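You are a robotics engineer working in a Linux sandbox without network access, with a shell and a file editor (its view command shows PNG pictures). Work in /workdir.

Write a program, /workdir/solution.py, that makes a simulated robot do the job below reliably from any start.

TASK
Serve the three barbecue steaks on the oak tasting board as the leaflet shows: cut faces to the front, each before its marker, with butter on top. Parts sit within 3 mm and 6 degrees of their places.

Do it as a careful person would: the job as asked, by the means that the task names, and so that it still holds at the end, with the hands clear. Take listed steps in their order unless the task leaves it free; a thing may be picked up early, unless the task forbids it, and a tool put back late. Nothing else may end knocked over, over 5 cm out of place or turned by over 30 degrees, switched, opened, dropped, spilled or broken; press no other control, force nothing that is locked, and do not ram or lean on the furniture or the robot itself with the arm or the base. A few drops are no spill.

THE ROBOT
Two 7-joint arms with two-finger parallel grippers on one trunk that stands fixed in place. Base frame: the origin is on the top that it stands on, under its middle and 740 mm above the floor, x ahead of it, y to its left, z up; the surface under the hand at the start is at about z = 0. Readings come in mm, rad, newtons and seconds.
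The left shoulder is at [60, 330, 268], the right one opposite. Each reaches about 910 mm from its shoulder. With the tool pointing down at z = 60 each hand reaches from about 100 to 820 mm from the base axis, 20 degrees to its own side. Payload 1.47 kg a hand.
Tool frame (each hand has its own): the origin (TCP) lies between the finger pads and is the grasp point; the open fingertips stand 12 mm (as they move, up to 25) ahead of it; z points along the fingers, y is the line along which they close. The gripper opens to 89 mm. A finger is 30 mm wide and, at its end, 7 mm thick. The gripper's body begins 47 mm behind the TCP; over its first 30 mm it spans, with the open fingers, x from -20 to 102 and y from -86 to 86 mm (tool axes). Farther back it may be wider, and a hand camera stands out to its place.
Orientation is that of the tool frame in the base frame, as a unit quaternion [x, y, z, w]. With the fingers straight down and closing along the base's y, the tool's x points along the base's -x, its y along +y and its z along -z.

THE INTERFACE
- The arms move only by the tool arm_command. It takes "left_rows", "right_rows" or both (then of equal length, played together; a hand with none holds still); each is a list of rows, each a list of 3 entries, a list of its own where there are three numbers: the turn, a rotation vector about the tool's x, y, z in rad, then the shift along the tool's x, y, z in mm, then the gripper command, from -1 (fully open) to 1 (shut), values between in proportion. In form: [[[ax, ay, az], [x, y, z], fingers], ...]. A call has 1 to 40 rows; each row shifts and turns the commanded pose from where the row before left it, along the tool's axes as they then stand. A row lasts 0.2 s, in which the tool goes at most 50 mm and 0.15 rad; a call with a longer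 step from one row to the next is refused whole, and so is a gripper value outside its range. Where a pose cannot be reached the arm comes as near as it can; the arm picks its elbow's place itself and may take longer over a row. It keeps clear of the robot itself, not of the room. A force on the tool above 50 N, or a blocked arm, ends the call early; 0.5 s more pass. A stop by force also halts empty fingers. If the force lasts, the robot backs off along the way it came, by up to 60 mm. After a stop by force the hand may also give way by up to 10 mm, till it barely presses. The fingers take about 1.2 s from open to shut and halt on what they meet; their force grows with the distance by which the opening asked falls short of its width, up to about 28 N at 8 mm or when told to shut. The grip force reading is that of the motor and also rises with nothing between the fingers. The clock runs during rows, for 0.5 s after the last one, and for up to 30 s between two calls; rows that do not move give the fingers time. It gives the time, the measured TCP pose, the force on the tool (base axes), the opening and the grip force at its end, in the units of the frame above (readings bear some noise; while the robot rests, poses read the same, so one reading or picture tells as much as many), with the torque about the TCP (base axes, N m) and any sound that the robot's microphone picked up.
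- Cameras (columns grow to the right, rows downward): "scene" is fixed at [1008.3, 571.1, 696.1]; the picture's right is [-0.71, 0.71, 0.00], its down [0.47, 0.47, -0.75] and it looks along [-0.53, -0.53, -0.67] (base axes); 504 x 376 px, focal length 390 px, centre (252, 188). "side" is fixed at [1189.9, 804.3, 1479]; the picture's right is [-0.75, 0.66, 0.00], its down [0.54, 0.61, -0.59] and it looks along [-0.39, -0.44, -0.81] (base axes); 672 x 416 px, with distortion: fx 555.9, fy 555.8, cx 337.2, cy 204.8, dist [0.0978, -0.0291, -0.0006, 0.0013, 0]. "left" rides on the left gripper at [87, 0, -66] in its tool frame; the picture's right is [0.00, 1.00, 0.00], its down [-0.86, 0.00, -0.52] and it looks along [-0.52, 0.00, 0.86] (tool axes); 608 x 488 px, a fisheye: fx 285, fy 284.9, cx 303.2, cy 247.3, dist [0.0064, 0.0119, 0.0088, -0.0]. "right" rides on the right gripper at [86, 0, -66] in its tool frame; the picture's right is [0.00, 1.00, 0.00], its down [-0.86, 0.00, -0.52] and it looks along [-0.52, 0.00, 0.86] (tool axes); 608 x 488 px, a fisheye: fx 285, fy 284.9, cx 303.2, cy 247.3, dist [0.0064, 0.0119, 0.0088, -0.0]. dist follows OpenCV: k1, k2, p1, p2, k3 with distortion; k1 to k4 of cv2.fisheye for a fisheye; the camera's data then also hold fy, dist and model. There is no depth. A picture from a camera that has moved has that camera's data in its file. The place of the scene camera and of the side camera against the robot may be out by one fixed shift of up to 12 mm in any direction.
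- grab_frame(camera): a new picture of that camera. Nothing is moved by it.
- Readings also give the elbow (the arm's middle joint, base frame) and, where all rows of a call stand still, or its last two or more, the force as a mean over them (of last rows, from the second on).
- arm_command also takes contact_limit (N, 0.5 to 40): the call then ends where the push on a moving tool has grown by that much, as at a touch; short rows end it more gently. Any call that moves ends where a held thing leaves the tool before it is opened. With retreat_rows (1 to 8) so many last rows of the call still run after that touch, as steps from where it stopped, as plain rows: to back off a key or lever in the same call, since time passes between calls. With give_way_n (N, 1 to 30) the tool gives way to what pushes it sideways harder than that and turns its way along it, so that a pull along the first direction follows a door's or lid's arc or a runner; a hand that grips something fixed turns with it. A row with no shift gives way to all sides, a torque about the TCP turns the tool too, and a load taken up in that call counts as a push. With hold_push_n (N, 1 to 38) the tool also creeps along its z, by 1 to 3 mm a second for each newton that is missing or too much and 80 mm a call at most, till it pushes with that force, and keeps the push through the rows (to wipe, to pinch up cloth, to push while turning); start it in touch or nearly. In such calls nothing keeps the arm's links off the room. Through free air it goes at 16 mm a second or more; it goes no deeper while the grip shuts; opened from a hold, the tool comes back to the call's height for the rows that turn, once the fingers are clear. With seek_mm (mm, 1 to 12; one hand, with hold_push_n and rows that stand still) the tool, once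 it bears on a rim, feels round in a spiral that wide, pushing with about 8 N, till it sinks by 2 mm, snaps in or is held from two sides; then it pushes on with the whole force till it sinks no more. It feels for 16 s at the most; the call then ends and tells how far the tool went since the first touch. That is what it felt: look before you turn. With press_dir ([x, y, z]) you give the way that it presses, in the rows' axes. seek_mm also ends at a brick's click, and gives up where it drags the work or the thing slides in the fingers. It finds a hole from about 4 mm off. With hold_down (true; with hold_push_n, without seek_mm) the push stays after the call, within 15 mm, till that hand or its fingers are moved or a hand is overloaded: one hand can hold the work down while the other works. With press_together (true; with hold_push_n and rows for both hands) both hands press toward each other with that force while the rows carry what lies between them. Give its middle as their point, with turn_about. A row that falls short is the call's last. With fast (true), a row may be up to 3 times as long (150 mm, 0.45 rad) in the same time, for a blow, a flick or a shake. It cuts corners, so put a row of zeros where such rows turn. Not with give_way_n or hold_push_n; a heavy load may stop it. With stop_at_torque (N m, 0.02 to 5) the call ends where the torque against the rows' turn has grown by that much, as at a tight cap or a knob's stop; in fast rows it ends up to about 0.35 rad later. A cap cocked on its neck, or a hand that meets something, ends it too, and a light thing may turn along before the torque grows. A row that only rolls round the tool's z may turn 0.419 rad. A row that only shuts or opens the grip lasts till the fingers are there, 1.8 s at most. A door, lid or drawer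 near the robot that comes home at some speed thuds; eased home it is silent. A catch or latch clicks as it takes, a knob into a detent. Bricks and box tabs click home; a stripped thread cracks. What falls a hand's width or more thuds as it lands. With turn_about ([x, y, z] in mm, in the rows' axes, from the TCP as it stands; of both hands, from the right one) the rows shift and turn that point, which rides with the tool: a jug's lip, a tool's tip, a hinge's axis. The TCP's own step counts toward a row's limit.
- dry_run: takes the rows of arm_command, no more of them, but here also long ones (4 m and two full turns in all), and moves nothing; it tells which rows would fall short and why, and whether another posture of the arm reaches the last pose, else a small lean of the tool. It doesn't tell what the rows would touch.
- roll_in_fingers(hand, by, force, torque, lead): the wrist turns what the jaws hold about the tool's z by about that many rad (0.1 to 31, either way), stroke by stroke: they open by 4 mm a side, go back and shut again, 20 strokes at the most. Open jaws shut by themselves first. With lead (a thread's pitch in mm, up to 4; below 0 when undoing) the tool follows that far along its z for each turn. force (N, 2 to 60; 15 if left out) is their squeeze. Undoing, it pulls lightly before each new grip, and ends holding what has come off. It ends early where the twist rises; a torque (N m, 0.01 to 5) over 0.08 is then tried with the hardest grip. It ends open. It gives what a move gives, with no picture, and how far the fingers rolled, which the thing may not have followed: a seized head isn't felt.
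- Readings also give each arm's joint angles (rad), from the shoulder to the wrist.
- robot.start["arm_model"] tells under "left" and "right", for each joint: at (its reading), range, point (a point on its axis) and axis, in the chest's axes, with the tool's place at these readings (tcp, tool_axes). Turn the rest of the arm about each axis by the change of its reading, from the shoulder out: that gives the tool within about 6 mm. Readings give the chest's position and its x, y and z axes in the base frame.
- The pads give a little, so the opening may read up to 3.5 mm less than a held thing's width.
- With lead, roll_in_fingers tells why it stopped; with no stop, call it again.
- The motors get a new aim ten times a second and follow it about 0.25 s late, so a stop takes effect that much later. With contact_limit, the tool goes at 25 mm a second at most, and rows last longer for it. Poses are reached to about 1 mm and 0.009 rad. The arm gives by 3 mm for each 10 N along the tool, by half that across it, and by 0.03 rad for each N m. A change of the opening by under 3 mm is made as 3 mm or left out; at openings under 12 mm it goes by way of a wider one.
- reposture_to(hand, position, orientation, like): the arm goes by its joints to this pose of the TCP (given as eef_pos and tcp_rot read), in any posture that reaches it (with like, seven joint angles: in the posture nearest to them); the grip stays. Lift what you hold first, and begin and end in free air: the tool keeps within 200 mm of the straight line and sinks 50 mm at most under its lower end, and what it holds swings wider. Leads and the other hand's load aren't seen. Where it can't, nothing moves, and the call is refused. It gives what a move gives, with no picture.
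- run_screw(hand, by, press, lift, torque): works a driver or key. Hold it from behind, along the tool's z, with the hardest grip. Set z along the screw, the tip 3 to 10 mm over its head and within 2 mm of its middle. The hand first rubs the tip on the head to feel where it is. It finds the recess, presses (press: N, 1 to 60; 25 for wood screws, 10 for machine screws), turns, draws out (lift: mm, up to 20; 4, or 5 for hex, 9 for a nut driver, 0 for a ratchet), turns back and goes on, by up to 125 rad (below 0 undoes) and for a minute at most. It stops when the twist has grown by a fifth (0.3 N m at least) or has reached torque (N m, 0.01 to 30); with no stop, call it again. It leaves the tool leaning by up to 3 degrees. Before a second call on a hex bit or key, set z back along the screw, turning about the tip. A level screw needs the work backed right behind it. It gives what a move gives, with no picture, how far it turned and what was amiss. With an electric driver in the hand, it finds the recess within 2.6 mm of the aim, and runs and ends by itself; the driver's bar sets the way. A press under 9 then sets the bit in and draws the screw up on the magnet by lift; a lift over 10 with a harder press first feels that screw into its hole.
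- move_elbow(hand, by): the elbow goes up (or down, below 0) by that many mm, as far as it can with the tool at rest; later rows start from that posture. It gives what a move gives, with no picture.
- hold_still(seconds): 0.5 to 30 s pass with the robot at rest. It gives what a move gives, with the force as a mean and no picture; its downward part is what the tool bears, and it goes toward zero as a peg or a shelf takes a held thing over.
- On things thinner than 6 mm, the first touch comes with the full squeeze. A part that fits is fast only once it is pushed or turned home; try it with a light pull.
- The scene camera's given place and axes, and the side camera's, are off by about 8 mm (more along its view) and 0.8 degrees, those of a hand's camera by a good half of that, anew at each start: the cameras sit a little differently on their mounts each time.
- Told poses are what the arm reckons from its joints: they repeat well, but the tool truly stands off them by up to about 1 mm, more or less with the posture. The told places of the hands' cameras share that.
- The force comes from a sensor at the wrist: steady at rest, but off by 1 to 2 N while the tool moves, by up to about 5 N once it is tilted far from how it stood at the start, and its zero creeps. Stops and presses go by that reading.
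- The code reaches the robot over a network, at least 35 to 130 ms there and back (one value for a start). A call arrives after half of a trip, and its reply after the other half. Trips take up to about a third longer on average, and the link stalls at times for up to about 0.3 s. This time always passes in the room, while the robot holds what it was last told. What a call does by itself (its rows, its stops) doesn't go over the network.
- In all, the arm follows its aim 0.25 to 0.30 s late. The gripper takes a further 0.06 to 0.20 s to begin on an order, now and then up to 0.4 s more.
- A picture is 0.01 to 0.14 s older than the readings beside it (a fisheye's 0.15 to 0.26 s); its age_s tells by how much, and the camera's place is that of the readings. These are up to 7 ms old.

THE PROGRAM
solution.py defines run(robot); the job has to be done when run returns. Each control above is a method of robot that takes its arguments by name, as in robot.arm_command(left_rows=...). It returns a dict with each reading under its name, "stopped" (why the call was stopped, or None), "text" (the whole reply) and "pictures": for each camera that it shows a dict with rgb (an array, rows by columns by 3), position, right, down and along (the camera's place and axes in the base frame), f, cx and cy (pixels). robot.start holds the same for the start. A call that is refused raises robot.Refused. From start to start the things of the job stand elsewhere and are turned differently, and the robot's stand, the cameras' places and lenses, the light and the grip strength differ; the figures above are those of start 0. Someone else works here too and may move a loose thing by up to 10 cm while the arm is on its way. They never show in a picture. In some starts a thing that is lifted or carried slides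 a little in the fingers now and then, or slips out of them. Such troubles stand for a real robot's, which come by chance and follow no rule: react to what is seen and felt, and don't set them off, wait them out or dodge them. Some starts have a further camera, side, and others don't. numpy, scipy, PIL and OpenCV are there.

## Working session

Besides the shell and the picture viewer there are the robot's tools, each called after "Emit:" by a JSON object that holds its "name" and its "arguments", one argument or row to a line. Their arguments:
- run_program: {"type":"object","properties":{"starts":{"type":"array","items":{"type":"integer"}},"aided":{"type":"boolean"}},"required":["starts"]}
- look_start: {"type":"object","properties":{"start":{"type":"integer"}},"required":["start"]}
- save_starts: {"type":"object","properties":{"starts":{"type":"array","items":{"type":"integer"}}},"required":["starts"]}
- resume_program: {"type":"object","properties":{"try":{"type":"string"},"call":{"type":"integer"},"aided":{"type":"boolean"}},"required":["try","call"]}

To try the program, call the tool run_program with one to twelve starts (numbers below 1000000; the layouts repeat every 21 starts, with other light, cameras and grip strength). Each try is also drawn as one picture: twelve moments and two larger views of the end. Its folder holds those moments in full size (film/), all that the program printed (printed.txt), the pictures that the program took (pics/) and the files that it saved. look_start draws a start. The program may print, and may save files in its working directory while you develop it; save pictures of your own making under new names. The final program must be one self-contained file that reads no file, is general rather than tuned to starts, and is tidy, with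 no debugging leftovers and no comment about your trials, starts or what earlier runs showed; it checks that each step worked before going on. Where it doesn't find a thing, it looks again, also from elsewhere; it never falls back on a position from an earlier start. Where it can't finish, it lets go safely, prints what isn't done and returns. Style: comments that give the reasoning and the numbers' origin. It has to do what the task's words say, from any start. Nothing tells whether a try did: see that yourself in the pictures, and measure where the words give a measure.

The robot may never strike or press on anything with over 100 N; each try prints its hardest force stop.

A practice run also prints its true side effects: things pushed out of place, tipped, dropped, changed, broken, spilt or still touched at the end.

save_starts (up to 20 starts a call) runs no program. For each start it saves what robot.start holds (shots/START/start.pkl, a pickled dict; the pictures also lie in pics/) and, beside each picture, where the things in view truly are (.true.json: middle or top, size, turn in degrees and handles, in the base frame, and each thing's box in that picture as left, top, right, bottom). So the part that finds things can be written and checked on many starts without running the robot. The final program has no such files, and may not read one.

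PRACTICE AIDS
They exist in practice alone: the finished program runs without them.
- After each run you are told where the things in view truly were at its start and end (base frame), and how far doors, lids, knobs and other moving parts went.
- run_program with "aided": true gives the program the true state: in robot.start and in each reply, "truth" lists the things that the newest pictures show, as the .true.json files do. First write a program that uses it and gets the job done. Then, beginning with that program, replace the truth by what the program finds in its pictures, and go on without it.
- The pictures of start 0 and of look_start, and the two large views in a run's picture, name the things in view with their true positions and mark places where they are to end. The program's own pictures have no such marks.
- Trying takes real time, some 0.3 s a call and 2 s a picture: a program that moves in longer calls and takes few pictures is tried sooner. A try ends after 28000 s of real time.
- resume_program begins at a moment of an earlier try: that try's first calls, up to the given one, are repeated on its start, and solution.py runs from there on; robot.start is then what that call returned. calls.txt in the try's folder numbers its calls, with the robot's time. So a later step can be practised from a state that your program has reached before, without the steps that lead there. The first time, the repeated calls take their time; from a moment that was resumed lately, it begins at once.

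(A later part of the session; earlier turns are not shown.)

```bash
cd /workdir && cat src/g_scout.py
```

```text
# ---------------------------------------------------------------- moving about and looking

def camera_at(place, yaw, pitch=0):
    """The tool pose that puts the camera at a place, looking down and along a heading."""
    return shift(*place) @ about(Z, yaw) @ about(Y, pitch) @ DOWN @ shift(*-MOUNT[:3, 3])


class Scout:
    """Knows what is where on the table, moves the arms clear of it, and looks to keep that knowledge true."""

    def __init__(self, robot, places):
        self.arms = [Arm(robot, side) for side in ("left", "right")]
        self.places = places
        self.things = [slab("table", oblong(1400, 1400, 0), -30, 0)]
        self.lost = [Thing(kind.name, kind) for kind in [LEAFLET, *TRAYS] + [place.kind for place in places]]
        self.board = None

    def others(self, *things):
        return [other for other in self.things if other not in things]

    def parts(self):
        """The parts that are known and not in a hand."""
        return [thing for thing in self.others(*[arm.load for arm in self.arms]) if thing.shape in GRIPS]

    def on_board(self, thing):
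        return bool(np.all(abs(moved(inv(self.board.pose), thing.centre)[:2]) < BOARD.high[:2]))

    def nearer_arm(self, place):
        return self.arms[int(place[1] < 0)]

    def obstacles(self, arm):
        """A lost thing may still be about where it was."""
        return Relief(self.others(arm.load) + [thing for thing in self.lost if thing.pose is not None])

    @staticmethod
    def outline(arm):
        """Points on the hand, as it is and as it is told to open, and on what it holds; in the tool's frame."""
        load = [moved(arm.held, arm.load.shape.skin)] if arm.load else []
        return np.vstack([*hand_points(round(arm.opening)), *hand_points(round(arm.asked)), *load])

    def move(self, arm, goal):
        for other in self.arms:
            if other is not arm and gap(other.pose, other.home)[0] > 20:
                self.cross(other, other.home)
        self.cross(arm, goal)

    def cross(self, arm, goal, fine=False):
        """Goes up, across and down. A load is kept as low as the things on its way allow, so that it falls only a
        little if it slips; an empty hand arches over the tallest parts, which someone may have moved."""
        if not arm.reaches(goal):
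            raise Trouble(f"the {arm.side} arm cannot reach {goal[:3, 3].round()}")
        way, points = arm.line(arm.aim, goal), self.outline(arm)
        margin, radius, pace = (2.5, 2, 6) if fine else (18, 16, 30 if arm.load else 45)
        along = 10.0 * np.arange(len(way))
        floor = np.minimum(1.5 * np.minimum(along, along[::-1]), 160) * (arm.load is None)
        if any(thing.shape in TALL for thing in self.lost):
            floor = 160
        heights = way[:, 2, 3] + np.maximum(margin - self.obstacles(arm).room(way, points, radius), 0)
        if not fine:
            heights = np.maximum(heights, floor - (points @ way[:, 2, :3].T).min(0))
        # One smooth hump: no steeper than 45 degrees, and with no dips.
        heights = (heights - abs(along[:, None] - along)).max(1)
        way[:, 2, 3] = np.minimum(np.maximum.accumulate(heights), np.maximum.accumulate(heights[::-1])[::-1])
        legs = [arm.paced(leg, pace) for leg in ([arm.aim, way[0]], way, [way[-1], goal])]
        if fine:
            arm.fly(sum(legs, []))
        else:
            arm.travel(*legs)

    def viewpoint(self, arm, pose):
        """A pose to look from, as near to this one as the things and the arm's reach allow; or None."""
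        relief, points = self.obstacles(arm), self.outline(arm)
        outward = unit((pose[:3, 3] - arm.shoulder) * [1, 1, 0])
        for slide in (0, 30, -30, 60, -60, 90, -90, -120, -150):
            there = shift(*slide * outward) @ pose
            there = shift(z=max(20 - relief.room(there[None], points, 16)[0], 0)) @ there
            if arm.reaches(there, back=0.55):
                return there
        return None

    def look(self, arm, pose=None):
        if pose is not None:
            self.move(arm, pose)
        view = arm.picture()
        view.balance(self.things)
        return view

    def look_from(self, arm, poses):
        poses = [self.viewpoint(arm, pose) for pose in poses]
        return [self.look(arm, pose) for pose in poses if pose is not None]

    def look_over_side(self, arm, nudge=0):
        """Four views from all round the arm's half of the table, from above the leaflet's top."""
        arm.asked, side = OPEN, arm.sign
        return self.look_from(arm, [camera_at((x + nudge, (y - nudge) * side, 350), yaw * side) for x, y, yaw in
                                    ((500, 560, -90), (620, 430, 180), (480, 300, 180), (500, 220, 90))])

    def look_round(self, arm, place, height, turns, slant=10):
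        """Views of a place, each from a turn of the wrist and a pitch in degrees, and so far off the vertical."""
        poses = []
        for yaw, pitch in turns:
            heading = arm.bearing(place) + arm.sign * radians(yaw)
            back = height * np.tan(radians(slant - pitch))
            poses.append(camera_at(place + [-back * cos(heading), -back * sin(heading), height], degrees(heading), pitch))
        if not arm.load:
            arm.asked = OPEN
        return self.look_from(arm, poses)

    def look_over_board(self, arm):
        return self.look_round(arm, self.board.centre, 295, ((55, 0), (140, 15), (225, -15), (305, 0)))

    def survey(self):
        """Finds the table and the board, calibrates both cameras on the board, then finds all else."""
        for arm in self.arms:
            arm.glide(shift(z=max(0, 300 - arm.pose[2, 3])) @ arm.pose, 40)
            arm.reposture(arm.home, arm.posture(arm.home))
        views = []
        for nudge in (0, 30, 60):
            views += [view for arm in self.arms for view in self.look_over_side(arm, nudge)]
            for view in views:
                view.expect([])
            self.things = wide_area(views, "table", -30, 0, 0) or self.things[:1]
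            for self.board in search([BOARD], views, self.things):
                rounds = [(arm, self.look_over_board(arm)) for arm in self.arms[::-1]]
                if all([len(some) > 2 and calibrate(arm, some, self.board, self.things) for arm, some in rounds]):
                    views += [view for _, some in rounds for view in some]
                    self.things.append(self.board)
                    for view in views:
                        view.expect(self.things)
                    self.things += wide_area(views, "cloth", 0, 60, 18)
                    self.find(views)
                    return
        self.board = None
        raise Trouble("the board was not found")

    def seats(self, kind):
        return [(self.board.pose @ place.pose, place.play) for place in self.places if place.kind is kind]

    def find(self, views, region=EVERYWHERE):
        """Looks for all lost things in some views."""
        found = []
        for new in search([thing.shape for thing in self.lost], views, self.things, region):
            found.append(next(thing for thing in self.lost if thing.shape is new.shape))
            found[-1].pose = new.pose
            self.lost.remove(found[-1])
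        self.things += found
        for thing in found:
            if thing.shape in GRIPS:
                refit(thing, best_views(views, thing.centre, 5), self.things, self.seats(thing.shape), (3, 2, 2))
            elif thing.shape is LEAFLET:
                for arm in self.arms:
                    arm.fence = moved(thing.pose, LEAFLET_EDGES)
        log("find", found=found, lost=[thing.name for thing in self.lost], views=views)

    def lose(self, thing):
        thing.checked = False
        if thing in self.things:
            self.things.remove(thing)
            self.lost.append(thing)

    def look_again(self):
        """Looks for what is lost: first round where it was last, then over the whole table."""
        for thing in list(self.lost):
            if thing in self.lost and thing.pose is not None:
                place = thing.centre * [1, 1, 0]
                views = self.look_round(self.nearer_arm(place), place, 270, ((60, 0), (140, 10), (220, -15), (300, 0)))
                self.find(views, (place[:2] - 200, place[:2] + 200))
        if self.lost:
            nudge = RANDOM.uniform(0, 60)
            self.find([view for arm in self.arms for view in self.look_over_side(arm, nudge) + self.look_over_board(arm)])

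    def see_board(self, arm, views):
        """Fits the board anew, with all that rides on it: the arms' errors vary from place to place, and the
        board slides under a push of some 8 N. False if it had to be looked for."""
        riders = [thing for thing in self.parts() if self.on_board(thing)]
        seen = Thing(BOARD.name, BOARD, self.board.pose)
        share = fit(seen, views, self.others(self.board), (3, 3, 0.7, 0.2, 0.2, 0.6), (10, 6, 4, 3, 2))
        log("board", share=share, moved=inv(self.board.pose) @ seen.pose)
        if share < 0.35:
            found = search([BOARD], self.look_over_board(arm), self.others(self.board, *riders))
            if not found:
                raise Trouble("the board is not where it was")
            # Filled pockets no longer tell which way round it lies, but nobody turns it right round.
            seen.pose = min((spun(BOARD, found[0].pose, angle) for angle in (0, 180)), key=lambda pose: gap(pose, self.board.pose)[1])
        change = seen.pose @ inv(self.board.pose)
        for thing in riders + [self.board]:
            thing.pose = change @ thing.pose
        return share >= 0.35

    def close_poses(self, arm, thing, tool):
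        """Two poses to see a part from: just above a pose of the tool, and with an upright hand to one side."""
        pads = hand_points(round(arm.asked))[0]
        rise = max(40, 14 - Relief([thing]).room(tool[None], pads, 16)[0])
        upright = shift(*tool[:3, 3]) @ turn(swing(tool[:3, 2], -Z)) @ shift(*-tool[:3, 3]) @ tool
        wishes = [upright @ shift(-back, side, -rise - 50) for back in (50, 0) for side in (85, -85)]
        asides = [(gap(wish, pose)[0] // 20, k, pose) for k, wish in enumerate(wishes)
                  if (pose := self.viewpoint(arm, wish)) is not None]
        return [shift(z=rise) @ tool] + [pose for _, _, pose in sorted(asides)[:1]]

    def examine(self, arm, thing, views):
        """Fits a part to close views, and gives it up for lost if they do not show it."""
        if not views or self.on_board(thing) and not self.see_board(arm, views):
            raise Trouble(f"the {thing.name} could not be checked")
        kind, others, seats = thing.shape, self.others(thing), self.seats(thing.shape)
        for view in views:
            view.expect(others)

        def mark(guess):
            return refit(guess, views, others, seats) + 0.2 * odds(guess, views), guess

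        # From afar, a small part's tilt can be taken wrongly, so it is also looked for afresh.
        guesses = [mark(Thing(kind.name, kind, thing.pose))]
        if not (guesses[0][0] > 0.6 and any(kind.off(guesses[0][1].pose, seat)[0] < 3 for seat, _ in seats)):
            guesses += map(mark, search([kind], views, others, (thing.centre[:2] - 30, thing.centre[:2] + 30)))
        best, guess = max(guesses, key=lambda item: item[0])
        log("examine", thing=guess, marks=[item[0] for item in guesses], odds=[odds(guess, [view]) for view in views],
            change=kind.off(guess.pose, thing.pose), at=inv(self.board.pose) @ guess.pose, views=views,
            names=[odds(Thing(other.name, other, guess.pose), views) for family in FAMILIES if kind in family for other in family])
        if best < 0.4 or min(odds(guess, [view]) for view in views) < -0.2:
            self.lose(thing)
            raise Trouble(f"the {thing.name} is not where it was")
        thing.pose, thing.checked = guess.pose, True
        if kind is BUTTER:
            turn_flecks_up(thing, views)

    def examine_from_round(self, thing):
        """A close look at a part from three sides, low enough to see an upright face."""
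        arm = self.nearer_arm(thing.centre)
        self.examine(arm, thing, self.look_round(arm, thing.centre, 150, ((70, 0), (180, 0), (290, 0)), slant=35))

    def review(self):
        """Looks over the board and marks the parts on it that may have been disturbed."""
        arm = self.nearer_arm(self.board.centre)
        views = self.look_over_board(arm)
        if not self.see_board(arm, views):
            views = self.look_over_board(arm)
        for thing in filter(self.on_board, self.parts()):
            seen = Thing(thing.name, thing.shape, thing.pose)
            share = fit(seen, views, self.others(thing), (2, 2, 0.05, 0.01, 0.01, 3), (5, 3, 2))
            distance, angle = thing.shape.off(seen.pose, thing.pose)
            log("review", thing=thing.name, share=share, distance=distance, angle=angle, views=views)
            if share < 0.2 or distance > 1.8 or angle > 4:
                thing.checked = False
```

```bash
cd /workdir && cat src/h_cook.py
```

```text
# ---------------------------------------------------------------- the job

class Place:
    """Where a part belongs on the board, the height of the rim that it has to pass, and what it lies on."""

    def __init__(self, kind, x, y, z, rim=BOARD_TOP, on=None):
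        self.kind, self.pose, self.rim, self.on = kind, shift(x, y, z), rim, on
        self.play = 3 if on else 0.5  # the board's pockets leave a part well under a mm on each side


def leaflet_places():
    """The leaflet's steps in their order. Its columns run from rare to well done, each with a marker behind
    and a dip in front; the butter sits in the middle of the steak's top, 5 mm behind that of the dish."""
    dishes = [Place(DISH, x, 12, 15) for x in COLUMNS]
    steaks = [Place(kind, x, 12, 20, 33, on) for kind, x, on in zip(STEAKS, COLUMNS, dishes)]
    butter = [Place(BUTTER, x, 17, 48.5, 48.5, on) for x, on in zip(COLUMNS, steaks)]
    markers = [Place(kind, x, 86, 6) for kind, x in zip(MARKERS, COLUMNS)]
    dips = [Place(kind, x, -74, 14) for kind, x in zip(DIPS, COLUMNS)]
    tools = [Place(BOTTLE, 124, 72, 6), Place(MILL, 124, 0, 8), Place(BRUSH, 124, -68, 0)]
    return dishes + steaks + butter + markers + dips + tools


class Cook(Scout):
    """Serves the places one by one."""

    def __init__(self, robot):
        super().__init__(robot, leaflet_places())
        self.troubles = Trouble, robot.Refused

    def nearest(self, place, within):
        """The part of the right kind that is so near to a place, or None."""
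        goal = self.board.pose @ place.pose
        offs = {thing: place.kind.off(thing.pose, goal)[0] for thing in self.parts() if thing.shape is place.kind}
        return min((thing for thing in offs if offs[thing] < within), key=offs.get, default=None)

    def served(self, place):
        """The part that was seen to sit in a place, or None. The task allows 3 mm and 6 degrees; a quarter of that
        is kept for the error of seeing."""
        thing = self.board and self.nearest(place, 2.2)
        return thing if thing and thing.checked and place.kind.off(thing.pose, self.board.pose @ place.pose)[1] < 4.5 else None

    # ------------------------------------------------------------ choosing what to move

    def burden(self, thing, *ignored):
        """The topmost part that lies on a thing or in its room, or None."""
        points = moved(thing.pose, (thing.shape.skin - thing.shape.middle) * 0.85 + thing.shape.middle)
        above = [other for other in self.parts() if other not in (thing, *ignored) and other.centre[2] > thing.pose[2, 3]
                 and np.any(ground(points, [other]) > points[:, 2] + 2)]
        return max(above, key=lambda other: other.centre[2], default=None)

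    def holds_on(self, thing, *ignored):
        return Holds(thing.shape, thing.shape.equivalents(thing.pose), self.others(thing, *ignored))

    def aside(self, thing):
        """A route that clears a part out of the way, or first what lies on it."""
        thing = self.burden(thing) or thing
        return detour(thing, self.holds_on(thing), self.others(thing), self.arms)

    def plan(self, place, favourite=None):
        """The next move toward serving a place: straight there if that is easy, else whatever is best."""
        kind, goal = place.kind, self.board.pose @ place.pose
        there, taken = self.nearest(place, 15), [self.nearest(other, 15) for other in self.places]
        spare = [there] if there else [thing for thing in self.parts() if thing.shape is kind and thing not in taken]
        if not spare:
            raise Stuck(f"no {kind.name} was found")
        beneath = [self.served(below) for below in (place.on, place.on and place.on.on) if below]
        stray = self.burden(Thing(kind.name, kind, goal), there, *beneath)
        if stray:
            return self.aside(stray)
        direct, options = [], []
        for thing in spare:
            burden = self.burden(thing, *beneath)
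            if burden:
                direct.append(self.aside(burden).plus(4))
            else:
                picks, goals = self.holds_on(thing), Holds(kind, kind.equivalents(goal), self.others(thing), lean_cost=1)
                direct.append(Route(thing, picks, goals, self.arms, place).plus(-1.5 * (thing is favourite)))
                options.append((thing, picks, goals))
        if cheapest(direct).cost < 6:
            return cheapest(direct)
        routes = direct
        for thing, picks, goals in options:
            routes.append(detour(thing, picks, self.others(thing), self.arms, goals, goal))
            # The bottle and the mill stand firmly anywhere, so they may make room for the hand.
            for tall in self.parts():
                if tall.shape in (BOTTLE, MILL) and tall not in (thing, *taken) and norm(tall.centre - thing.centre) < 250:
                    freed = self.holds_on(thing, tall)
                    then = Route(thing, freed, goals, self.arms).cost
                    if then == np.inf:
                        then = detour(thing, freed, self.others(thing, tall), self.arms, goals, goal).cost
                    routes.append(self.aside(tall).plus(then + REGRIP))
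        return cheapest(routes)

    # ------------------------------------------------------------ handling

    def pick(self, route):
        """Takes a part that the hand is already over."""
        arm, grip, thing, tool = route.arm, route.grip, route.thing, route.start @ route.tool
        self.cross(arm, shift(z=arm.aim[2, 3] - tool[2, 3]) @ tool, fine=True)
        arm.trim(tool, np.zeros(3), 0.5)
        thing.checked = False
        if not arm.feel(arm.pose[2, 3] - tool[2, 3], 4, 5) and arm.pose[2, 3] > tool[2, 3] + 1.5:
            arm.rise(40)
            arm.shunned.append(tool)
            raise Trouble(f"the fingers met something on their way to the {thing.name}")
        arm.trim(tool, np.zeros(3), 0.4)
        arm.grip(grip.shut)
        log("grip", thing=thing, miss=(inv(tool) @ arm.pose)[:3, 3], opening=arm.opening, squeeze=arm.squeeze, force=arm.force)
        if not grip.holds(arm.opening):
            self.let_go(arm, grip)
            arm.shunned.append(tool)
            raise Trouble(f"the fingers did not close on the {thing.name}")
        # The jaws have centred the part and turned its faces square to them.
        held = inv(arm.pose) @ route.start
        held = turn(swing(held[:3, :3] @ route.tool[:3, 1], Y)) @ held
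        held[1, 3] -= moved(held, grip.centre)[1]
        arm.load, arm.held = thing, held

    @staticmethod
    def let_go(arm, grip):
        arm.load = None
        arm.grip(grip.wide)
        arm.rise(20)

    def sight(self, arm, grip, view):
        """Sees how the part sits in the hand. Between flat jaws it can only slide along them or swing about the
        line that joins them; such a slide is believed if it explains the picture clearly better."""
        thing, others = arm.load, self.others(arm.load)
        frame = arm.pose @ shift(*moved(arm.held, grip.centre))

        def fitted(start, reaches):
            guess = Thing(thing.name, thing.shape, frame @ start @ inv(frame) @ thing.pose)
            return fit(guess, [view], others, (4, 0.03, 4, 0.05, 6, 0.05), reaches, frame), guess.pose

        firm, pose = fitted(np.eye(4), (2.5, 2))
        starts = [np.eye(4), shift(z=6), shift(x=6), shift(x=-6), about(Y, 8), about(Y, -8)]
        share, slid = max((fitted(start, (12, 8, 5, 3, 2)) for start in starts), key=lambda item: item[0])
        log("sight", thing=thing, firm=firm, share=share, dfirm=inv(frame) @ pose @ inv(thing.pose) @ frame,
            dslid=inv(frame) @ slid @ inv(thing.pose) @ frame, held=arm.held, views=[view])
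        # Otherwise this one view and the two from before the grip are about equally good.
        thing.pose = slid if share > 1.25 * firm + 0.03 else between(thing.pose, pose, 0.5)
        arm.held = inv(arm.pose) @ thing.pose

    def lower(self, arm, grip, goal, depth):
        """Lowers the held part to its goal, which lies so deep under a rim; True if it got past the rim."""
        def left():
            if not grip.holds(arm.opening):
                raise Trouble("the fingers are empty")
            return arm.load.pose[2, 3] - goal[2, 3]

        tool = goal @ inv(arm.held)
        self.cross(arm, shift(z=depth + 4) @ tool, fine=True)
        arm.trim(tool, arm.held[:3, 3], 0.25)
        log("lower", miss=(arm.load.pose[:3, 3] - goal[:3, 3]), depth=depth)
        # Soft food is brought to its height and no farther; anything else till it is felt to rest.
        arm.feel(left() + (0 if grip.soft else 3), 3, 1.5)
        log("felt", left=left(), force=arm.force, stopped=bool(arm.stopped))
        if grip.soft or not depth:
            return left() < 3
        # A firm push lets the rounded foot find its way; it stays under what would slide the board.
        if left() > 1.5:
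            arm.feel(left() + 3, 7, 1)
            log("pressed", left=left(), force=arm.force, stopped=bool(arm.stopped))
        if left() > depth - 3:
            arm.seek(4)
            log("sought", left=left(), force=arm.force, off=arm.load.pose[:3, 3] - goal[:3, 3])
        return left() < depth - min(0.6 * depth, 8)

    def put(self, route, local):
        """Carries the held part to the route's goal, given in the board's frame if it is a place, and lets go."""
        arm, grip, thing, place = route.arm, route.grip, route.thing, route.place
        depth = place.rim - place.pose[2, 3] if place else 0

        def goal():
            return self.board.pose @ local if place else route.goal

        for _ in range(3):
            # From a little way back, the part's foot is not seen against the rim that it has to enter.
            tool = goal() @ inv(arm.held)
            hover = shift(*(depth + 15) * Z - 15 * unit(tool[:3, 0] * [1, 1, 0])) @ tool
            if not arm.reaches(hover) or self.obstacles(arm).room(hover[None], self.outline(arm), 8)[0] < 5:
                hover = shift(z=depth + 25) @ tool
            view = self.look(arm, hover)
            if not grip.holds(arm.opening):
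                raise Trouble("the fingers are empty")
            before = arm.held
            self.sight(arm, grip, view)
            if (not place or self.see_board(arm, [view])) and gap(before, arm.held)[0] < 4 and gap(before, arm.held)[1] < 4:
                break
        if not self.lower(arm, grip, goal(), depth):
            raise Trouble(f"the {thing.name} did not go down to its place")
        tool = arm.aim
        thing.pose = goal()
        self.let_go(arm, grip)
        return tool

    def carry(self, route):
        """Brings the part that was just taken to its goal; failing that, it is set down where it came from."""
        arm, grip, thing = route.arm, route.grip, route.thing
        local = inv(self.board.pose) @ route.goal
        for attempt in range(5):
            try:
                arm.rise(20)
                if attempt < 4:
                    return self.put(route, local)
                self.move(arm, shift(z=40) @ route.start @ inv(arm.held))
            except self.troubles as trouble:
                log("trouble", text=str(trouble), opening=arm.opening, thing=thing)
                arm.note(arm.robot.hold_still(seconds=0.5))
                if not grip.holds(arm.opening):
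                    self.lose(thing)
                    self.let_go(arm, grip)
                    raise Trouble(f"the {thing.name} slipped out of the fingers") from trouble
                print(trouble)
        arm.feel(thing.pose[2, 3], 3, 3)
        self.let_go(arm, grip)
        arm.shunned.append(route.goal @ route.tool)
        raise Trouble(f"the {thing.name} was set down again")

    def step(self, place):
        """One move toward serving a place: look closely, plan again with what was seen, take, put and check."""
        doubtful = self.nearest(place, 15)
        if doubtful and not doubtful.checked:
            return self.examine_from_round(doubtful)
        route, seen = self.plan(place), None
        for _ in range(5):
            if route.cost == np.inf:
                if route.thing.checked:
                    raise Stuck(f"there is no way to move the {route.thing.name}")
                return self.examine_from_round(route.thing)
            arm, thing, tool = route.arm, route.thing, route.start @ route.tool
            log("route", thing=thing, cost=route.cost, arm=arm.side, tool=tool, to=route.goal @ route.tool, width=route.grip.width, direct=bool(route.place))
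            if seen and seen[:3] == (arm, thing, route.grip) and np.all(np.less(gap(seen[3], tool), (12, 35))):
                break
            if thing.shape is BUTTER and lean(thing.pose) > 60 and not thing.checked:
                self.examine_from_round(thing)
            else:
                arm.asked = route.grip.wide
                self.examine(arm, thing, [self.look(arm, pose) for pose in self.close_poses(arm, thing, tool)[::-1]])
                seen = arm, thing, route.grip, tool
            if self.served(place):
                return None
            route = self.plan(place, thing)
        else:
            raise Trouble(f"the views of the {route.thing.name} do not agree")
        self.pick(route)
        tool = self.carry(route)
        return self.examine(arm, thing, [self.look(arm, pose) for pose in self.close_poses(arm, thing, tool)])

    def serve(self, place):
        """Several moves may go to one place, since a part may have to be turned over or something cleared away."""
        lost = len(self.lost)
        for _ in range(8):
            try:
                if len(self.lost) > lost:
                    self.look_again()
                    self.review()
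                lost = len(self.lost)
                if self.served(place) or place.on and not self.served(place.on):
                    return
                self.step(place)
            except self.troubles as trouble:
                print(trouble)
                log("trouble", text=str(trouble))
                if isinstance(trouble, Stuck):
                    return

    def work(self):
        try:
            self.survey()
            for _ in range(4):
                if self.lost:
                    self.look_again()
                for place in self.places:
                    self.serve(place)
                self.review()
                if all(map(self.served, self.places)):
                    break
        except self.troubles as trouble:
            print(trouble)
        for arm in self.arms:
            try:
                self.cross(arm, arm.home)
            except self.troubles as trouble:
                print(trouble)
        undone = [place.kind.name for place in self.places if not self.served(place)]
        print("Not in place: " + ", ".join(undone) if undone else "All parts are in their places.")


def run(robot):
    Cook(robot).work()
```

```bash
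cd /workdir && cat devtail.py rd.py lg.py t32.py sv.py dv.py; cat build.py; head -c 2500 src/a_colours.py; tail -n 25 src/a_colours.py
```

```text
# ---- dev only
import pickle as _pk, time as _tm, traceback as _tb
_DEV = dict(n=0, cook=None, robot=None, t0=_tm.time(), calls=0, sim=0, truth=[])
def _fmt(v):
    if isinstance(v, Thing): return v.name + ('@' + _fmt(v.pose) if v.pose is not None else '')
    if isinstance(v, np.ndarray) and v.shape == (4, 4): return '(' + _fmt(v[:3, 3]) + _fmt(np.degrees(turn_of(v))) + ')'
    if isinstance(v, np.ndarray): return '[' + ' '.join(f'{x:.1f}' for x in v.ravel()) + ']'
    if isinstance(v, View): return f'#{v.number}'
    if isinstance(v, (list, tuple)): return '[' + ', '.join(map(_fmt, v)) + ']'
    if isinstance(v, (float, np.floating)): return f'{v:.2f}'
    return str(v)
def _state():
    c = _DEV['cook']
    return dict(things=[(t.name, t.pose, t.shape.corners if t.name in ('table', 'cloth') else None) for t in c.things], mounts={a.side: a.mount for a in c.arms})
def _plain(v):
    return (v.name, v.pose) if isinstance(v, Thing) else v.number if isinstance(v, View) else [_plain(x) for x in v] if isinstance(v, (list, tuple)) else v
def log(tag, **kw):
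    with open('log.txt', 'a') as f: print(f"{_DEV['calls']} {_DEV['sim']:.0f}s {tag}", *[f'{k}={_fmt(v)}' for k, v in kw.items()], file=f)
    with open('events.pkl', 'ab') as f:
        _pk.dump(dict(tag=tag, call=_DEV['calls'], state=_state(), truth=_DEV['truth'], **{k: _plain(v) for k, v in kw.items()}), f)
class _Rec:
    def __init__(s, r): s.r = r; s.start = r.start; s.Refused = r.Refused
    def __getattr__(s, name):
        def call(**kw):
            rep = getattr(s.r, name)(**kw); _DEV['calls'] += 1; _DEV['sim'] = rep.get('time_s', _DEV['sim']); _DEV['truth'] = rep.get('truth', _DEV['truth'])
            _DEV['last'] = rep
            with open('calls.pkl', 'ab') as f: _pk.dump((name, kw, {k: v for k, v in rep.items() if k != 'pictures'}), f)
            if rep.get('stopped') and 'contact_limit' not in kw or 'sound' in rep.get('text', '').lower():
                with open('log.txt', 'a') as f: print(_DEV['calls'], 'REPLY', rep.get('stopped'), [l for l in rep['text'].splitlines() if 'sound' in l.lower()], file=f)
            return rep
        return call
_init = View.__init__
def _vinit(s, picture, arm):
    _init(s, picture, arm); s.number = _DEV['n']; _DEV['n'] += 1
    p = {k: v for k, v in picture.items() if k != 'rgb'}
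    with open('views.pkl', 'ab') as f: _pk.dump(dict(p, png=cv2.imencode('.png', s.rgb)[1], tool=arm.pose, side=arm.side, opening=arm.opening, call=_DEV['calls'], state=_state(), truth=_DEV['truth']), f)
View.__init__ = _vinit
_cinit = Cook.__init__
def _ci(s, robot): _DEV['cook'] = s; _cinit(s, robot)
Cook.__init__ = _ci
_run = run
def run(robot):
    _pk.dump({k: v for k, v in robot.start.items() if k != 'pictures'}, open('start.pkl', 'wb'))
    try: _run(_Rec(robot))
    except Exception: print('\n'.join(l[:140] for l in _tb.format_exc().splitlines() if '^^' not in l and '~~' not in l)[-900:])
    print(f"real {_tm.time() - _DEV['t0']:.0f}s cpu {_tm.process_time():.0f}s sim {_DEV['sim']:.0f}s calls {_DEV['calls']} pics {_DEV['n']}")
import pickle,numpy as np,glob
np.set_printoptions(precision=2,suppress=True,linewidth=220)
def many(p):
    o=[]
    with open(p,'rb') as f:
        while True:
            try:o.append(pickle.load(f))
            except EOFError: return o
exec(open('/workdir/dv.py').read())
class Rob:
    def __init__(s,start): s.start=start
class Run:
    def __init__(s,d):
        s.d=d=glob.glob(f'/workdir/runs/{d}*')[0]; s.start=pickle.load(open(d+'/start.pkl','rb')); s.C=many(d+'/calls.pkl'); s.P=many(d+'/views.pkl'); s.E=many(d+'/events.pkl')
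        s.arms={h:Arm(Rob(s.start),h) for h in('left','right')}
        for h in s.arms: s.arms[h].mount=s.E[-1]['state']['mounts'][h]
    def things(s,state): return [Thing(n,KINDS[n] if c is None else Shape([Solid(n,c)]),p) for n,p,c in state['things']]
    def view(s,i,bal=True):
        p=dict(s.P[i]); p['rgb']=cv2.imdecode(p['png'],1); a=s.arms[p['side']]; a.pose=p['tool']; a.opening=p['opening']; v=View(p,a); v.T=s.things(p['state']); v.call=p['call']
        if bal: v.balance(v.T)
        return v
TN={'dish':'cast iron dish','well steak':'well done steak','butter':'herb butter round','well marker':'well done marker','barbecue dip':'barbecue sauce dip','chili dip':'chili flakes dip'}
def true_of(truth,name,centre):
    c=[x for x in truth if x['name']==TN.get(name,name)]
    return min(c,key=lambda x:norm(centre-x['centre'])) if c else None
"""lg.py RUN tags [name-regex] [from-to]: compact log view"""
import sys,glob,re
d=glob.glob(f'/workdir/runs/{sys.argv[1]}')[0]; tags=sys.argv[2].split(','); pat=sys.argv[3] if len(sys.argv)>3 else ''; a,b=map(int,sys.argv[4].split('-')) if len(sys.argv)>4 else (0,1e9)
for l in open(d+'/log.txt'):
    w=l.split()
    if a<=int(w[0])<=b and (tags==['all'] or w[2] in tags or w[1] in tags) and re.search(pat,l):
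        l=re.sub(r'-?0\.0\b','0',l.strip()); l=re.sub(r'held=\(.*?\) ','',l); l=re.sub(r' \d+s ',' ',l,count=1); l=re.sub(r'\[(#\d+), .*?(#\d+)\]',r'\1-\2',l)
        print(l[:260])
from rd import *
for rn in sys.argv[1:]:
    R=Run(rn); print(rn)
    for e in R.E:
        if e['tag']=='sight':
            n,pose=e['thing']; k=KINDS[n]; p=R.P[e['views'][0]]; c=moved(pose,k.middle); t=true_of(e['truth'],n,c)
            f=lambda d:f"({d[0,3]:5.1f} {d[2,3]:5.1f} {degrees(turn_of(d)[1]):5.1f})"
            print(f"{e['call']:4d} #{e['views'][0]:<3d} {n:15s} firm {e['firm']:.2f} {f(e['dfirm'])} slid {e['share']:.2f} {f(e['dslid'])}", '' if t is None else f"true {((np.array(t['centre'])-c)@p['tool'][:3,:3]).round(1)} tilt {t['tilt']}/{lean(pose):.0f}")
"""sv.py OUT RUN:view[:name] ... : crops of logged views with the believed thing drawn"""
from rd import *
out=[]; RR={}
for a in sys.argv[2:]:
    rn,i,*nm=a.split(':'); R=RR.setdefault(rn,None) or Run(rn); RR[rn]=R; i=int(i); v=R.view(i,False)
    ev=[e for e in R.E if e['tag'] in('examine','sight') and i in e['views']]
    if nm and nm[0]=='full': im=cv2.resize(draw(v,[t for t in v.T if t.shape in GRIPS] if len(nm)>1 else [],1),(498,400),interpolation=cv2.INTER_AREA)
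    else:
        t=Thing(ev[0]['thing'][0],KINDS[ev[0]['thing'][0]],ev[0]['thing'][1]) if not nm else min([t for t in v.T if t.name==nm[0]],key=lambda t:norm(t.centre-v.tool[:3,3]))
        a_,b_=draw(v,[],3,t,400,gain=1.3),draw(v,[t],3,t,400,gain=1.3); im=cv2.addWeighted(a_,.6,b_,.4,0)
    cv2.putText(im,f'{rn[-2:]}#{i}',(4,16),0,.5,(255,255,0),1); out.append(im)
rows=[]; cur=[]
for im in out:
    if sum(x.shape[1] for x in cur)+im.shape[1]>1600: rows.append(cur); cur=[]
    cur.append(im)
rows.append(cur); W=max(sum(x.shape[1] for x in r) for r in rows)
save(f'v/{sys.argv[1]}.png',np.vstack([np.pad(np.hstack(r),((0,0),(0,W-sum(x.shape[1] for x in r)),(0,0))) for r in rows]))
# dev loader: executes the source parts into this namespace
import os,glob,pickle,json,time,sys
for _f in sorted(glob.glob('/workdir/src/*.py')): exec(compile(open(_f).read(),_f,'exec'))
from devlib import save,grid,up,shots,cal0,tcp,ortho
np.set_printoptions(precision=2,suppress=True,linewidth=200)
class FakeArm:
    def __init__(s,side): s.side=side; s.mount=MOUNT
def load(s):
    D=pickle.load(open(glob.glob(f'/workdir/runs/0[01][089]_start{s}/survey.pkl')[0],'rb'))
    A={h:FakeArm(h) for h in('left','right')}; V=[]
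    for p in D['shots']:
        a=A[p['side']]; a.pose=p['tool']; a.opening=p['opening']; v=View(p,a); v.i=p['i']; V.append(v)
    return V,A,D
def old(run):
    m=pickle.load(open('/workdir/v/mount0.pkl','rb')); A={h:FakeArm(h) for h in m}; V=[]
    for p in shots(run):
        h=p['cam']; a=A[h]; a.mount=m[h][1]; a.pose=m[h][0]@tcp(p); a.opening=p['state'][h+'_opening']; v=View(p,a); v.tag=p['tag']
        v.tools={k:m[k][0]@tcp(p,k) for k in m}; v.openings={k:p['state'][k+'_opening'] for k in m}; V.append(v)
    return V
def draw(v,things,k=2,crop=None,size=None,color=(0,255,0),gain=1,im=None):
    if im is None: im=up(np.clip(255*(v.rgb/255.)**(1/gain),0,255).astype(np.uint8),k)
    for t in things:
        e=moved(inv(t.pose),v.eye[:3,3])
        E=[s.outline(e) for s in t.shape.solids]+[np.stack([r,np.roll(r,1,0)],1) for r in t.shape.rims]
        for a,b in np.vstack(E):
            n=int(norm(a-b)/6)+2; P=moved(t.pose,np.linspace(a,b,n))
            if (moved(inv(v.eye),P)[:,2]<0).any(): continue
            cv2.polylines(im,[np.int32((v.project(P)+.5)*k*8-4)],False,color,1,cv2.LINE_AA,3)
    if crop is not None:
        uv=v.project(moved(crop.pose,crop.shape.corners)); c=(uv.min(0)+uv.max(0))/2; r=(uv.max(0)-uv.min(0)).max()/2+12
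        im=cv2.getRectSubPix(im,(int(2*r*k),int(2*r*k)),tuple((c+.5)*k))
        if size: im=cv2.resize(im,(size,size),interpolation=cv2.INTER_AREA if im.shape[0]>size else cv2.INTER_CUBIC)
    return im
def tpose(t,h):
    return shift(*t['centre'])@about(Z,t['yaw'])@shift(z=-h/2)
MK={'cast iron dish':(dish,18),'rare steak':(lambda:steak('rare'),29),'medium steak':(lambda:steak('medium'),29),'well done steak':(lambda:steak('well'),29),'herb butter round':(butter,13),
'rare marker':(lambda:marker('red'),64),'medium marker':(lambda:marker('pink'),64),'well done marker':(lambda:marker('brown'),64),'barbecue sauce dip':(lambda:dip('green','barbecue'),32),'chili flakes dip':(lambda:dip('white','chili'),32),'horseradish dip':(lambda:dip('orange','cream'),32)}
def loadcal(s):
    V,A,D=load(s); m=pickle.load(open('/workdir/v/mounts.pkl','rb'))[s]
    for h in A: A[h].mount=m[h]
    return V,A,D,Thing('board',Shape(board(),RIMS),m['leftB'])
KINDS={k.name:k for f in FAMILIES for k in f}
def loadfound(s):
    V,A,D,B=loadcal(s); B.shape=BOARD; f=pickle.load(open(f'/workdir/v/found{s}.pkl','rb'))
    T=[Thing(n,Shape([Solid(n,c)]),np.eye(4)) for n,c in f['slabs']]+[B]+[Thing(n,KINDS[n],p) for n,p in f['things']]
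    for v in V: v.balance(T)
    return V,A,D,T
"""build.py dev|final: joins src/*.py into solution.py; final drops the log(...) statements."""
import sys,glob,ast
src=''.join(open(f).read() for f in sorted(glob.glob('/workdir/src/*.py')))
if sys.argv[1]=='dev': src+=open('/workdir/devtail.py').read()
else:
    drop=set()
    for n in ast.walk(ast.parse(src)):
        if isinstance(n,ast.Expr) and isinstance(n.value,ast.Call) and getattr(n.value.func,'id','')=='log': drop|=set(range(n.lineno,n.end_lineno+1))
    src=''.join(l for i,l in enumerate(src.splitlines(True),1) if i not in drop and not l.rstrip().endswith('# dev'))
compile(src,'solution.py','exec'); open('/workdir/solution.py','w').write(src); print(len(src.splitlines()),'lines')


# ---------------------------------------------------------------- colours

# How each material looks to a hand camera that is balanced to show the table as (150, 150, 150): its
# spread in tone, then colours along the line from its shaded side to its lit or glossy one.
PALETTE = {
    "unknown": (0.30, (30, 25, 20), (120, 90, 70), (230, 220, 210)),
    "floor": (0.04, (85, 66, 40), (135, 112, 78), (165, 150, 125)),
    "table": (0.025, (97, 89, 78), (151, 152, 152), (185, 189, 195)),
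    "hand": (0.06, (20, 18, 14), (38, 35, 30), (60, 58, 55)),
    "oak": (0.04, (113, 80, 50), (192, 149, 104), (200, 167, 135)),
    "pine": (0.03, (129, 109, 81), (198, 177, 142), (229, 211, 182)),
    "tray": (0.025, (160, 156, 148), (212, 214, 210), (250, 255, 255)),
    "paper": (0.04, (160, 156, 152), (205, 205, 205), (245, 245, 250)),
    "cloth": (0.07, (90, 30, 26), (150, 55, 55), (180, 90, 90)),
    "iron": (0.055, (12, 11, 9), (31, 31, 34), (54, 56, 63)),
    "crust": (0.075, (80, 42, 30), (101, 66, 54), (122, 104, 102)),
    "rare": (0.04, (130, 44, 41), (142, 57, 54), (142, 75, 68)),
    "medium": (0.03, (169, 101, 89), (184, 117, 105), (192, 133, 122)),
    "well": (0.025, (125, 100, 80), (140, 116, 97), (150, 128, 112)),
    "butter": (0.04, (150, 135, 73), (228, 228, 155), (232, 243, 195)),
    "red": (0.08, (95, 26, 18), (135, 50, 40), (185, 105, 95)),
    "pink": (0.04, (105, 58, 46), (138, 80, 70), (225, 152, 162)),
    "brown": (0.04, (57, 39, 22), (90, 70, 50), (136, 114, 100)),
    "green": (0.06, (58, 70, 54), (76, 96, 82), (100, 135, 132)),
    "barbecue": (0.06, (71, 32, 23), (78, 44, 36), (170, 168, 178)),
    "white": (0.035, (139, 120, 90), (185, 175, 160), (255, 255, 255)),
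    "chili": (0.04, (165, 100, 66), (208, 121, 70), (222, 134, 78)),
    "orange": (0.06, (145, 66, 30), (165, 98, 68), (210, 160, 135)),
    "cream": (0.025, (190, 172, 152), (225, 217, 198), (245, 244, 232)),
    "sauce": (0.055, (62, 35, 27), (59, 47, 44), (115, 113, 114)),
    "label": (0.07, (26, 46, 40), (41, 61, 54), (60, 88, 86)),
    "teal": (0.06, (36, 58, 52), (50, 88, 86), (75, 125, 130)),
    "walnut": (0.055, (54, 39, 30), (64, 53, 48), (90, 84, 82)),
    "bristle": (0.10, (103, 22, 13), (124, 35, 30), (160, 58, 55)),
    "handle": (0.035, (110, 86, 54), (140, 115, 78), (190, 165, 125)),
}
COLOUR = {name: index for index, name in enumerate(PALETTE)}
TONE_LOW, TONE_STEP, TONE_COUNT = map(np.array, ([-3, -0.9, -1.3], [0.125, 0.04, 0.04], [32, 64, 46]))
SHADE = np.    return np.log((np.asarray(rgb, np.float32) + 6) / 156) @ np.float32([[1 / 3, 1, 0], [1 / 3, -1, -1], [1 / 3, 0, 1]])


def tone_cell(tones):
    cells = np.clip((tones - TONE_LOW) / TONE_STEP + 0.5, 0, TONE_COUNT - 1).astype(int)
    return np.ravel_multi_index(np.moveaxis(cells, -1, 0), TONE_COUNT)


def likelihoods():
    """For each material and cell of tone, the log of how likely the material is to look so."""
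    table = []
    for spread, *colours in PALETTE.values():
        a, b, c = tone(colours)
        line = np.vstack([np.linspace(a, b, 12), np.linspace(b, c, 12)])
        often = np.r_[np.linspace(0.5, 1.5, 12), np.linspace(1.5, 0.5, 12)] / len(line)
        counts = sum(np.bincount(tone_cell(line + depth * SHADE), share * often, TONE_COUNT.prod())
                     for depth, share in ((0, 0.62), (0.35, 0.2), (0.7, 0.12), (1.1, 0.06))).reshape(TONE_COUNT)
        width = np.array([min(0.12 + spread, 0.5), spread, spread]) / TONE_STEP
        table.append((0.85 * gaussian_filter(counts, width) + 0.15 * gaussian_filter(counts, 2 * width)).ravel())
    # Highlights, prints and blurred borders let any material look like anything now and then.
    return np.log(np.float32(table) + 0.1 * table[0] + 1e-6, dtype=np.float32)


LIKELY = likelihoods()
TYPICAL = tone([colours[2] for colours in PALETTE.values()])
```

```bash
cd /workdir && python t32.py 015_start0 015_start2; python lg.py 015_start2 trouble | head -40; python lg.py 015_start0 trouble
```

```text
015_start0
  88 #18  dish            firm 0.55 ( -0.6  -0.8   0.1) slid 0.57 ( -0.8  -0.7   0.1) true [-0.8 -0.6 -0.3] tilt 0/0
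 115 #23  dish            firm 0.53 ( -0.0  -1.1  -0.1) slid 0.52 ( -5.1  -4.4   7.8) true [-0.2 -0.6  0. ] tilt 0/0
 150 #28  dish            firm 0.13 ( -0.3   1.9  -1.5) slid 0.53 ( -5.4   3.0   7.8) true [-0.7 -0.7  7. ] tilt 0/0
 156 #29  dish            firm 0.41 (  0.4  -0.6   0.5) slid 0.54 (  4.1   3.1  -7.2) true [ 4.1 -0.   3.8] tilt 7/0
 229 #43  rare steak      firm 0.38 (  0.2   1.1   0.2) slid 0.40 ( -1.0   9.0 -15.3) true [ 0.3 -0.3  1.9] tilt 1/1
 260 #48  medium steak    firm 0.26 ( -0.5   2.2   0.8) slid 0.36 (  1.3  10.8 -17.2) true [0.2 0.  3.4] tilt 1/0
 263 #49  medium steak    firm 0.37 (  0.6  -1.0   0.1) slid 0.57 ( -0.6  -6.7  15.0) true [ 0.4 -0.4 -6.5] tilt 18/0
 266 #50  medium steak    firm 0.51 ( -0.4   0.7   0.9) slid 0.47 (  0.7   6.4 -13.9) true [-0.4 -0.5  0.3] tilt 3/0
 297 #55  well steak      firm 0.24 ( -0.2   2.5  -0.9) slid 0.61 (  0.2   4.9  -2.0) true [-0.5  0.1  4. ] tilt 1/0
 300 #56  well steak      firm 0.59 ( -0.0   0.4  -0.7) slid 0.60 ( -0.1   0.5  -0.9) true [-0.5 -0.2 -1.1] tilt 3/0
 333 #61  butter          firm 0.42 ( -1.7   1.4  -3.0) slid 0.41 ( -1.7   1.3  -3.9) true [-0.1 -0.  -0.8] tilt 1/0
 386 #70  butter          firm 0.43 ( -2.3   1.2  -2.8) slid 0.43 ( -2.3   1.2  -2.9) true [-0.8  0.1 -0.6] tilt 0/0
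 423 #75  butter          firm 0.68 ( -0.1   0.4   0.0) slid 0.69 ( -0.5   0.8   0.1) true [-0.2 -0.2  1.1] tilt 1/0
 447 #80  rare marker     firm 0.64 (  0.0  -1.4  -0.3) slid 0.64 (  1.0  -1.8  -1.3) true [ 0.2 -0.4 -0.8] tilt 0/0
 481 #85  rare marker     firm 0.58 ( -0.9  -0.3   0.2) slid 0.65 (  0.3  -1.6  -0.3) true [ 0.3 -0.4 -1.1] tilt 0/0
 510 #90  rare marker     firm 0.29 (  1.0  -2.0   4.1) slid 0.46 (  2.7   5.9   7.4) true [ 2.3  0.1 18.2] tilt 0/0
 513 #91  rare marker     firm 0.38 ( -1.9   1.5   2.4) slid 0.58 ( -1.3  11.6  -5.3) true [-3.5 -0.  12.7] tilt 8/1
 516 #92  rare marker     firm 0.60 (  0.7  -0.2  -0.9) slid 0.66 (  2.9  -1.5  -2.8) true [ 0.1 -0.4  0.4] tilt 2/0
 548 #97  medium marker   firm 0.66 (  2.2  -0.7  -1.1) slid 0.66 (  2.2  -0.7  -1.3) true [0.7 0.1 1.2] tilt 1/0
 579 #102 well marker     firm 0.27 (  0.1  -2.0   2.1) slid 0.29 ( -2.1  -1.4   4.5) true [-0.6 -0.7 -0.9] tilt 0/0
 606 #107 barbecue dip    firm 0.40 (  0.3  -0.7  -0.7) slid 0.41 (  0.3  -0.7  -0.6) true [-0.3  0.1 -0.2] tilt 0/0
 634 #112 chili dip       firm 0.50 ( -0.8   0.7   0.3) slid 0.51 ( -0.9   0.7   0.3) true [-0.  -1.  -0.5] tilt 0/0
 669 #117 horseradish dip firm 0.45 (  0.6  -0.9  -0.6) slid 0.44 (  0.6  -1.0  -0.6) true [ 0.3 -0.5  0.5] tilt 0/0
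 701 #122 bottle          firm 0.24 (  0.6   0.5  -0.6) slid 0.31 (  1.3   2.5   2.5) 
 731 #127 mill            firm 0.23 ( -0.6   0.5   1.2) slid 0.27 (-11.5   7.1  16.3) 
 931 #187 brush           firm 0.51 (  0.8  -0.9  -0.5) slid 0.51 (  1.3  -1.5  -0.8) 
015_start2
 144 #34  dish            firm 0.62 (  0.3  -0.8   0.0) slid 0.62 (  0.3  -0.8   0.0) true [-0.   0.4 -0. ] tilt 0/0
 169 #39  dish            firm 0.56 ( -0.5  -1.0   0.5) slid 0.56 ( -0.5  -1.0   0.5) true [-0.1  0.1 -0.8] tilt 0/0
 201 #44  dish            firm 0.56 ( -0.4  -1.0   0.3) slid 0.57 ( -0.3  -1.1   0.4) true [-0.3  0.1 -0.7] tilt 0/0
 237 #49  rare steak      firm 0.51 (  0.2   0.6  -3.0) slid 0.41 ( -3.2   5.8  -9.9) true [-1.1  0.8 -0.6] tilt 0/0
 264 #54  medium steak    firm 0.52 (  0.3   0.4  -2.7) slid 0.52 (  0.4   0.3  -2.6) true [ 0.1  0.9 -0.6] tilt 0/0
 295 #59  well steak      firm 0.60 (  0.3   0.4  -2.4) slid 0.60 (  0.3   0.5  -2.5) true [-0.5  0.5 -0. ] tilt 0/0
 322 #64  butter          firm 0.52 ( -1.6   1.1  -2.6) slid 0.54 ( -1.6   1.1  -2.6) true [ 1.   1.2 -0.2] tilt 1/0
 406 #81  butter          firm 0.62 ( -1.5   1.5  -3.6) slid 0.63 ( -1.5   1.6  -3.6) true [-0.2  0.9 -0.1] tilt 1/0
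 439 #86  butter          firm 0.61 ( -2.4   2.0  -0.5) slid 0.62 ( -2.8   2.2  -1.9) true [0.1 0.3 2.3] tilt 3/0
 467 #91  rare marker     firm 0.71 ( -0.0  -1.7   1.7) slid 0.71 (  1.9  -2.5  -0.3) true [-0.4 -0.5 -0.7] tilt 0/0
 495 #96  medium marker   firm 0.74 (  0.9  -0.4   0.7) slid 0.74 (  0.9  -0.4   0.8) true [1.1 0.5 0.2] tilt 0/0
 522 #101 well marker     firm 0.25 (  0.3  -0.8  -0.4) slid 0.29 (  4.7  -5.9   7.0) true [-0.1 -0.  -0.3] tilt 0/0
 549 #106 barbecue dip    firm 0.43 (  0.6  -1.0  -0.5) slid 0.45 (  0.6  -1.0  -0.6) true [-0.4 -0.  -0.5] tilt 0/0
 576 #111 chili dip       firm 0.53 ( -2.4   1.9   0.6) slid 0.60 ( -0.3  -1.2  -0.6) true [-1.4  0.4  0.2] tilt 0/0
 922 #188 bottle          firm 0.32 (  0.9  -1.0  -0.7) slid 0.34 ( -0.1   2.3   4.0) 
 951 #193 mill            firm 0.16 ( -0.2   1.5  -0.7) slid 0.26 ( -1.3  12.6   2.2) 
 954 #194 mill            firm 0.30 ( -0.4   0.4  -0.0) slid 0.31 ( -0.4   0.4  -0.2) 
 966 #195 mill            firm 0.33 (  0.5   0.7  -0.8) slid 0.34 (  0.5   0.6  -1.0) 
1301 #279 brush           firm 0.46 ( -0.4   0.2  -0.5) slid 0.47 ( -0.4   0.2  -0.4) 
1313 #280 brush           firm 0.46 ( -0.5   0.4  -0.6) slid 0.46 ( -0.1  -0.0  -1.1) 
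2096 #470 rare steak      firm 0.35 (  0.6   0.1  -1.2) slid 0.42 ( -0.3   6.2 -13.4) true [-1.   0.2  2.1] tilt 5/0
2129 #475 butter          firm 0.68 ( -2.0   1.0  -2.8) slid 0.68 ( -2.0   1.1  -2.8) true [-0.1  0.5 -1. ] tilt 0/0
356 trouble text=the left arm stopped in row 13 (left hand): the held thing left the tool; the commanded pose is now the measured one opening=19.60 thing=butter@([454.7 13.8 66.7][0.2 -0.2 44.1])
359 trouble text=the butter slipped out of the fingers
596 trouble text=the horseradish dip is not where it was
640 trouble text=the horseradish dip is not where it was
684 trouble text=the horseradish dip is not where it was
728 trouble text=the horseradish dip is not where it was
771 trouble text=the horseradish dip is not where it was
815 trouble text=the horseradish dip is not where it was
859 trouble text=the horseradish dip is not where it was
904 trouble text=the horseradish dip is not where it was
961 trouble text=the mill did not go down to its place opening=36.80 thing=mill@([469.5 122.6 21.8][-0.1 0.1 62.5])
974 trouble text=the fingers are empty opening=30.10 thing=mill@([477.9 128.4 23.2][-0.3 -0.1 62.8])
977 trouble text=the mill slipped out of the fingers
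1040 trouble text=the mill is not where it was
1083 trouble text=the mill is not where it was
1121 trouble text=the mill is not where it was
1163 trouble text=the mill is not where it was
1201 trouble text=the mill is not where it was
1243 trouble text=the mill is not where it was
1281 trouble text=the mill is not where it was
1308 trouble text=the brush did not go down to its place opening=22.80 thing=brush@([538.5 122.7 18.3][-0.3 0.1 62.9])
1368 trouble text=the horseradish dip is not where it was
1411 trouble text=the horseradish dip is not where it was
1455 trouble text=the horseradish dip is not where it was
1500 trouble text=the horseradish dip is not where it was
1545 trouble text=the horseradish dip is not where it was
1589 trouble text=the horseradish dip is not where it was
1634 trouble text=the horseradish dip is not where it was
1679 trouble text=the horseradish dip is not where it was
1689 trouble text=the mill is not where it was
1754 trouble text=the mill is not where it was
1796 trouble text=the mill is not where it was
1834 trouble text=the mill is not where it was
1876 trouble text=the mill is not where it was
1914 trouble text=the mill is not where it was
1956 trouble text=the mill is not where it was
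1994 trouble text=the mill is not where it was
2048 trouble text=the right arm stopped in row 14 (right hand): the held thing left the tool; the commanded pose is now the measured one opening=21.30 thing=butter@([516.1 -290 23.9][0 0 90.3])
2051 trouble text=the butter slipped out of the fingers
2147 trouble text=the horseradish dip is not where it was
164 trouble text=the fingers are empty opening=47.60 thing=dish@([484.6 37.4 17.5][-2.7 -2.7 88.2])
167 trouble text=the dish slipped out of the fingers
363 trouble text=the fingers did not close on the butter
742 trouble text=the mill is not where it was
779 trouble text=the mill is not where it was
812 trouble text=the mill is not where it was
845 trouble text=the mill is not where it was
878 trouble text=the mill is not where it was
```

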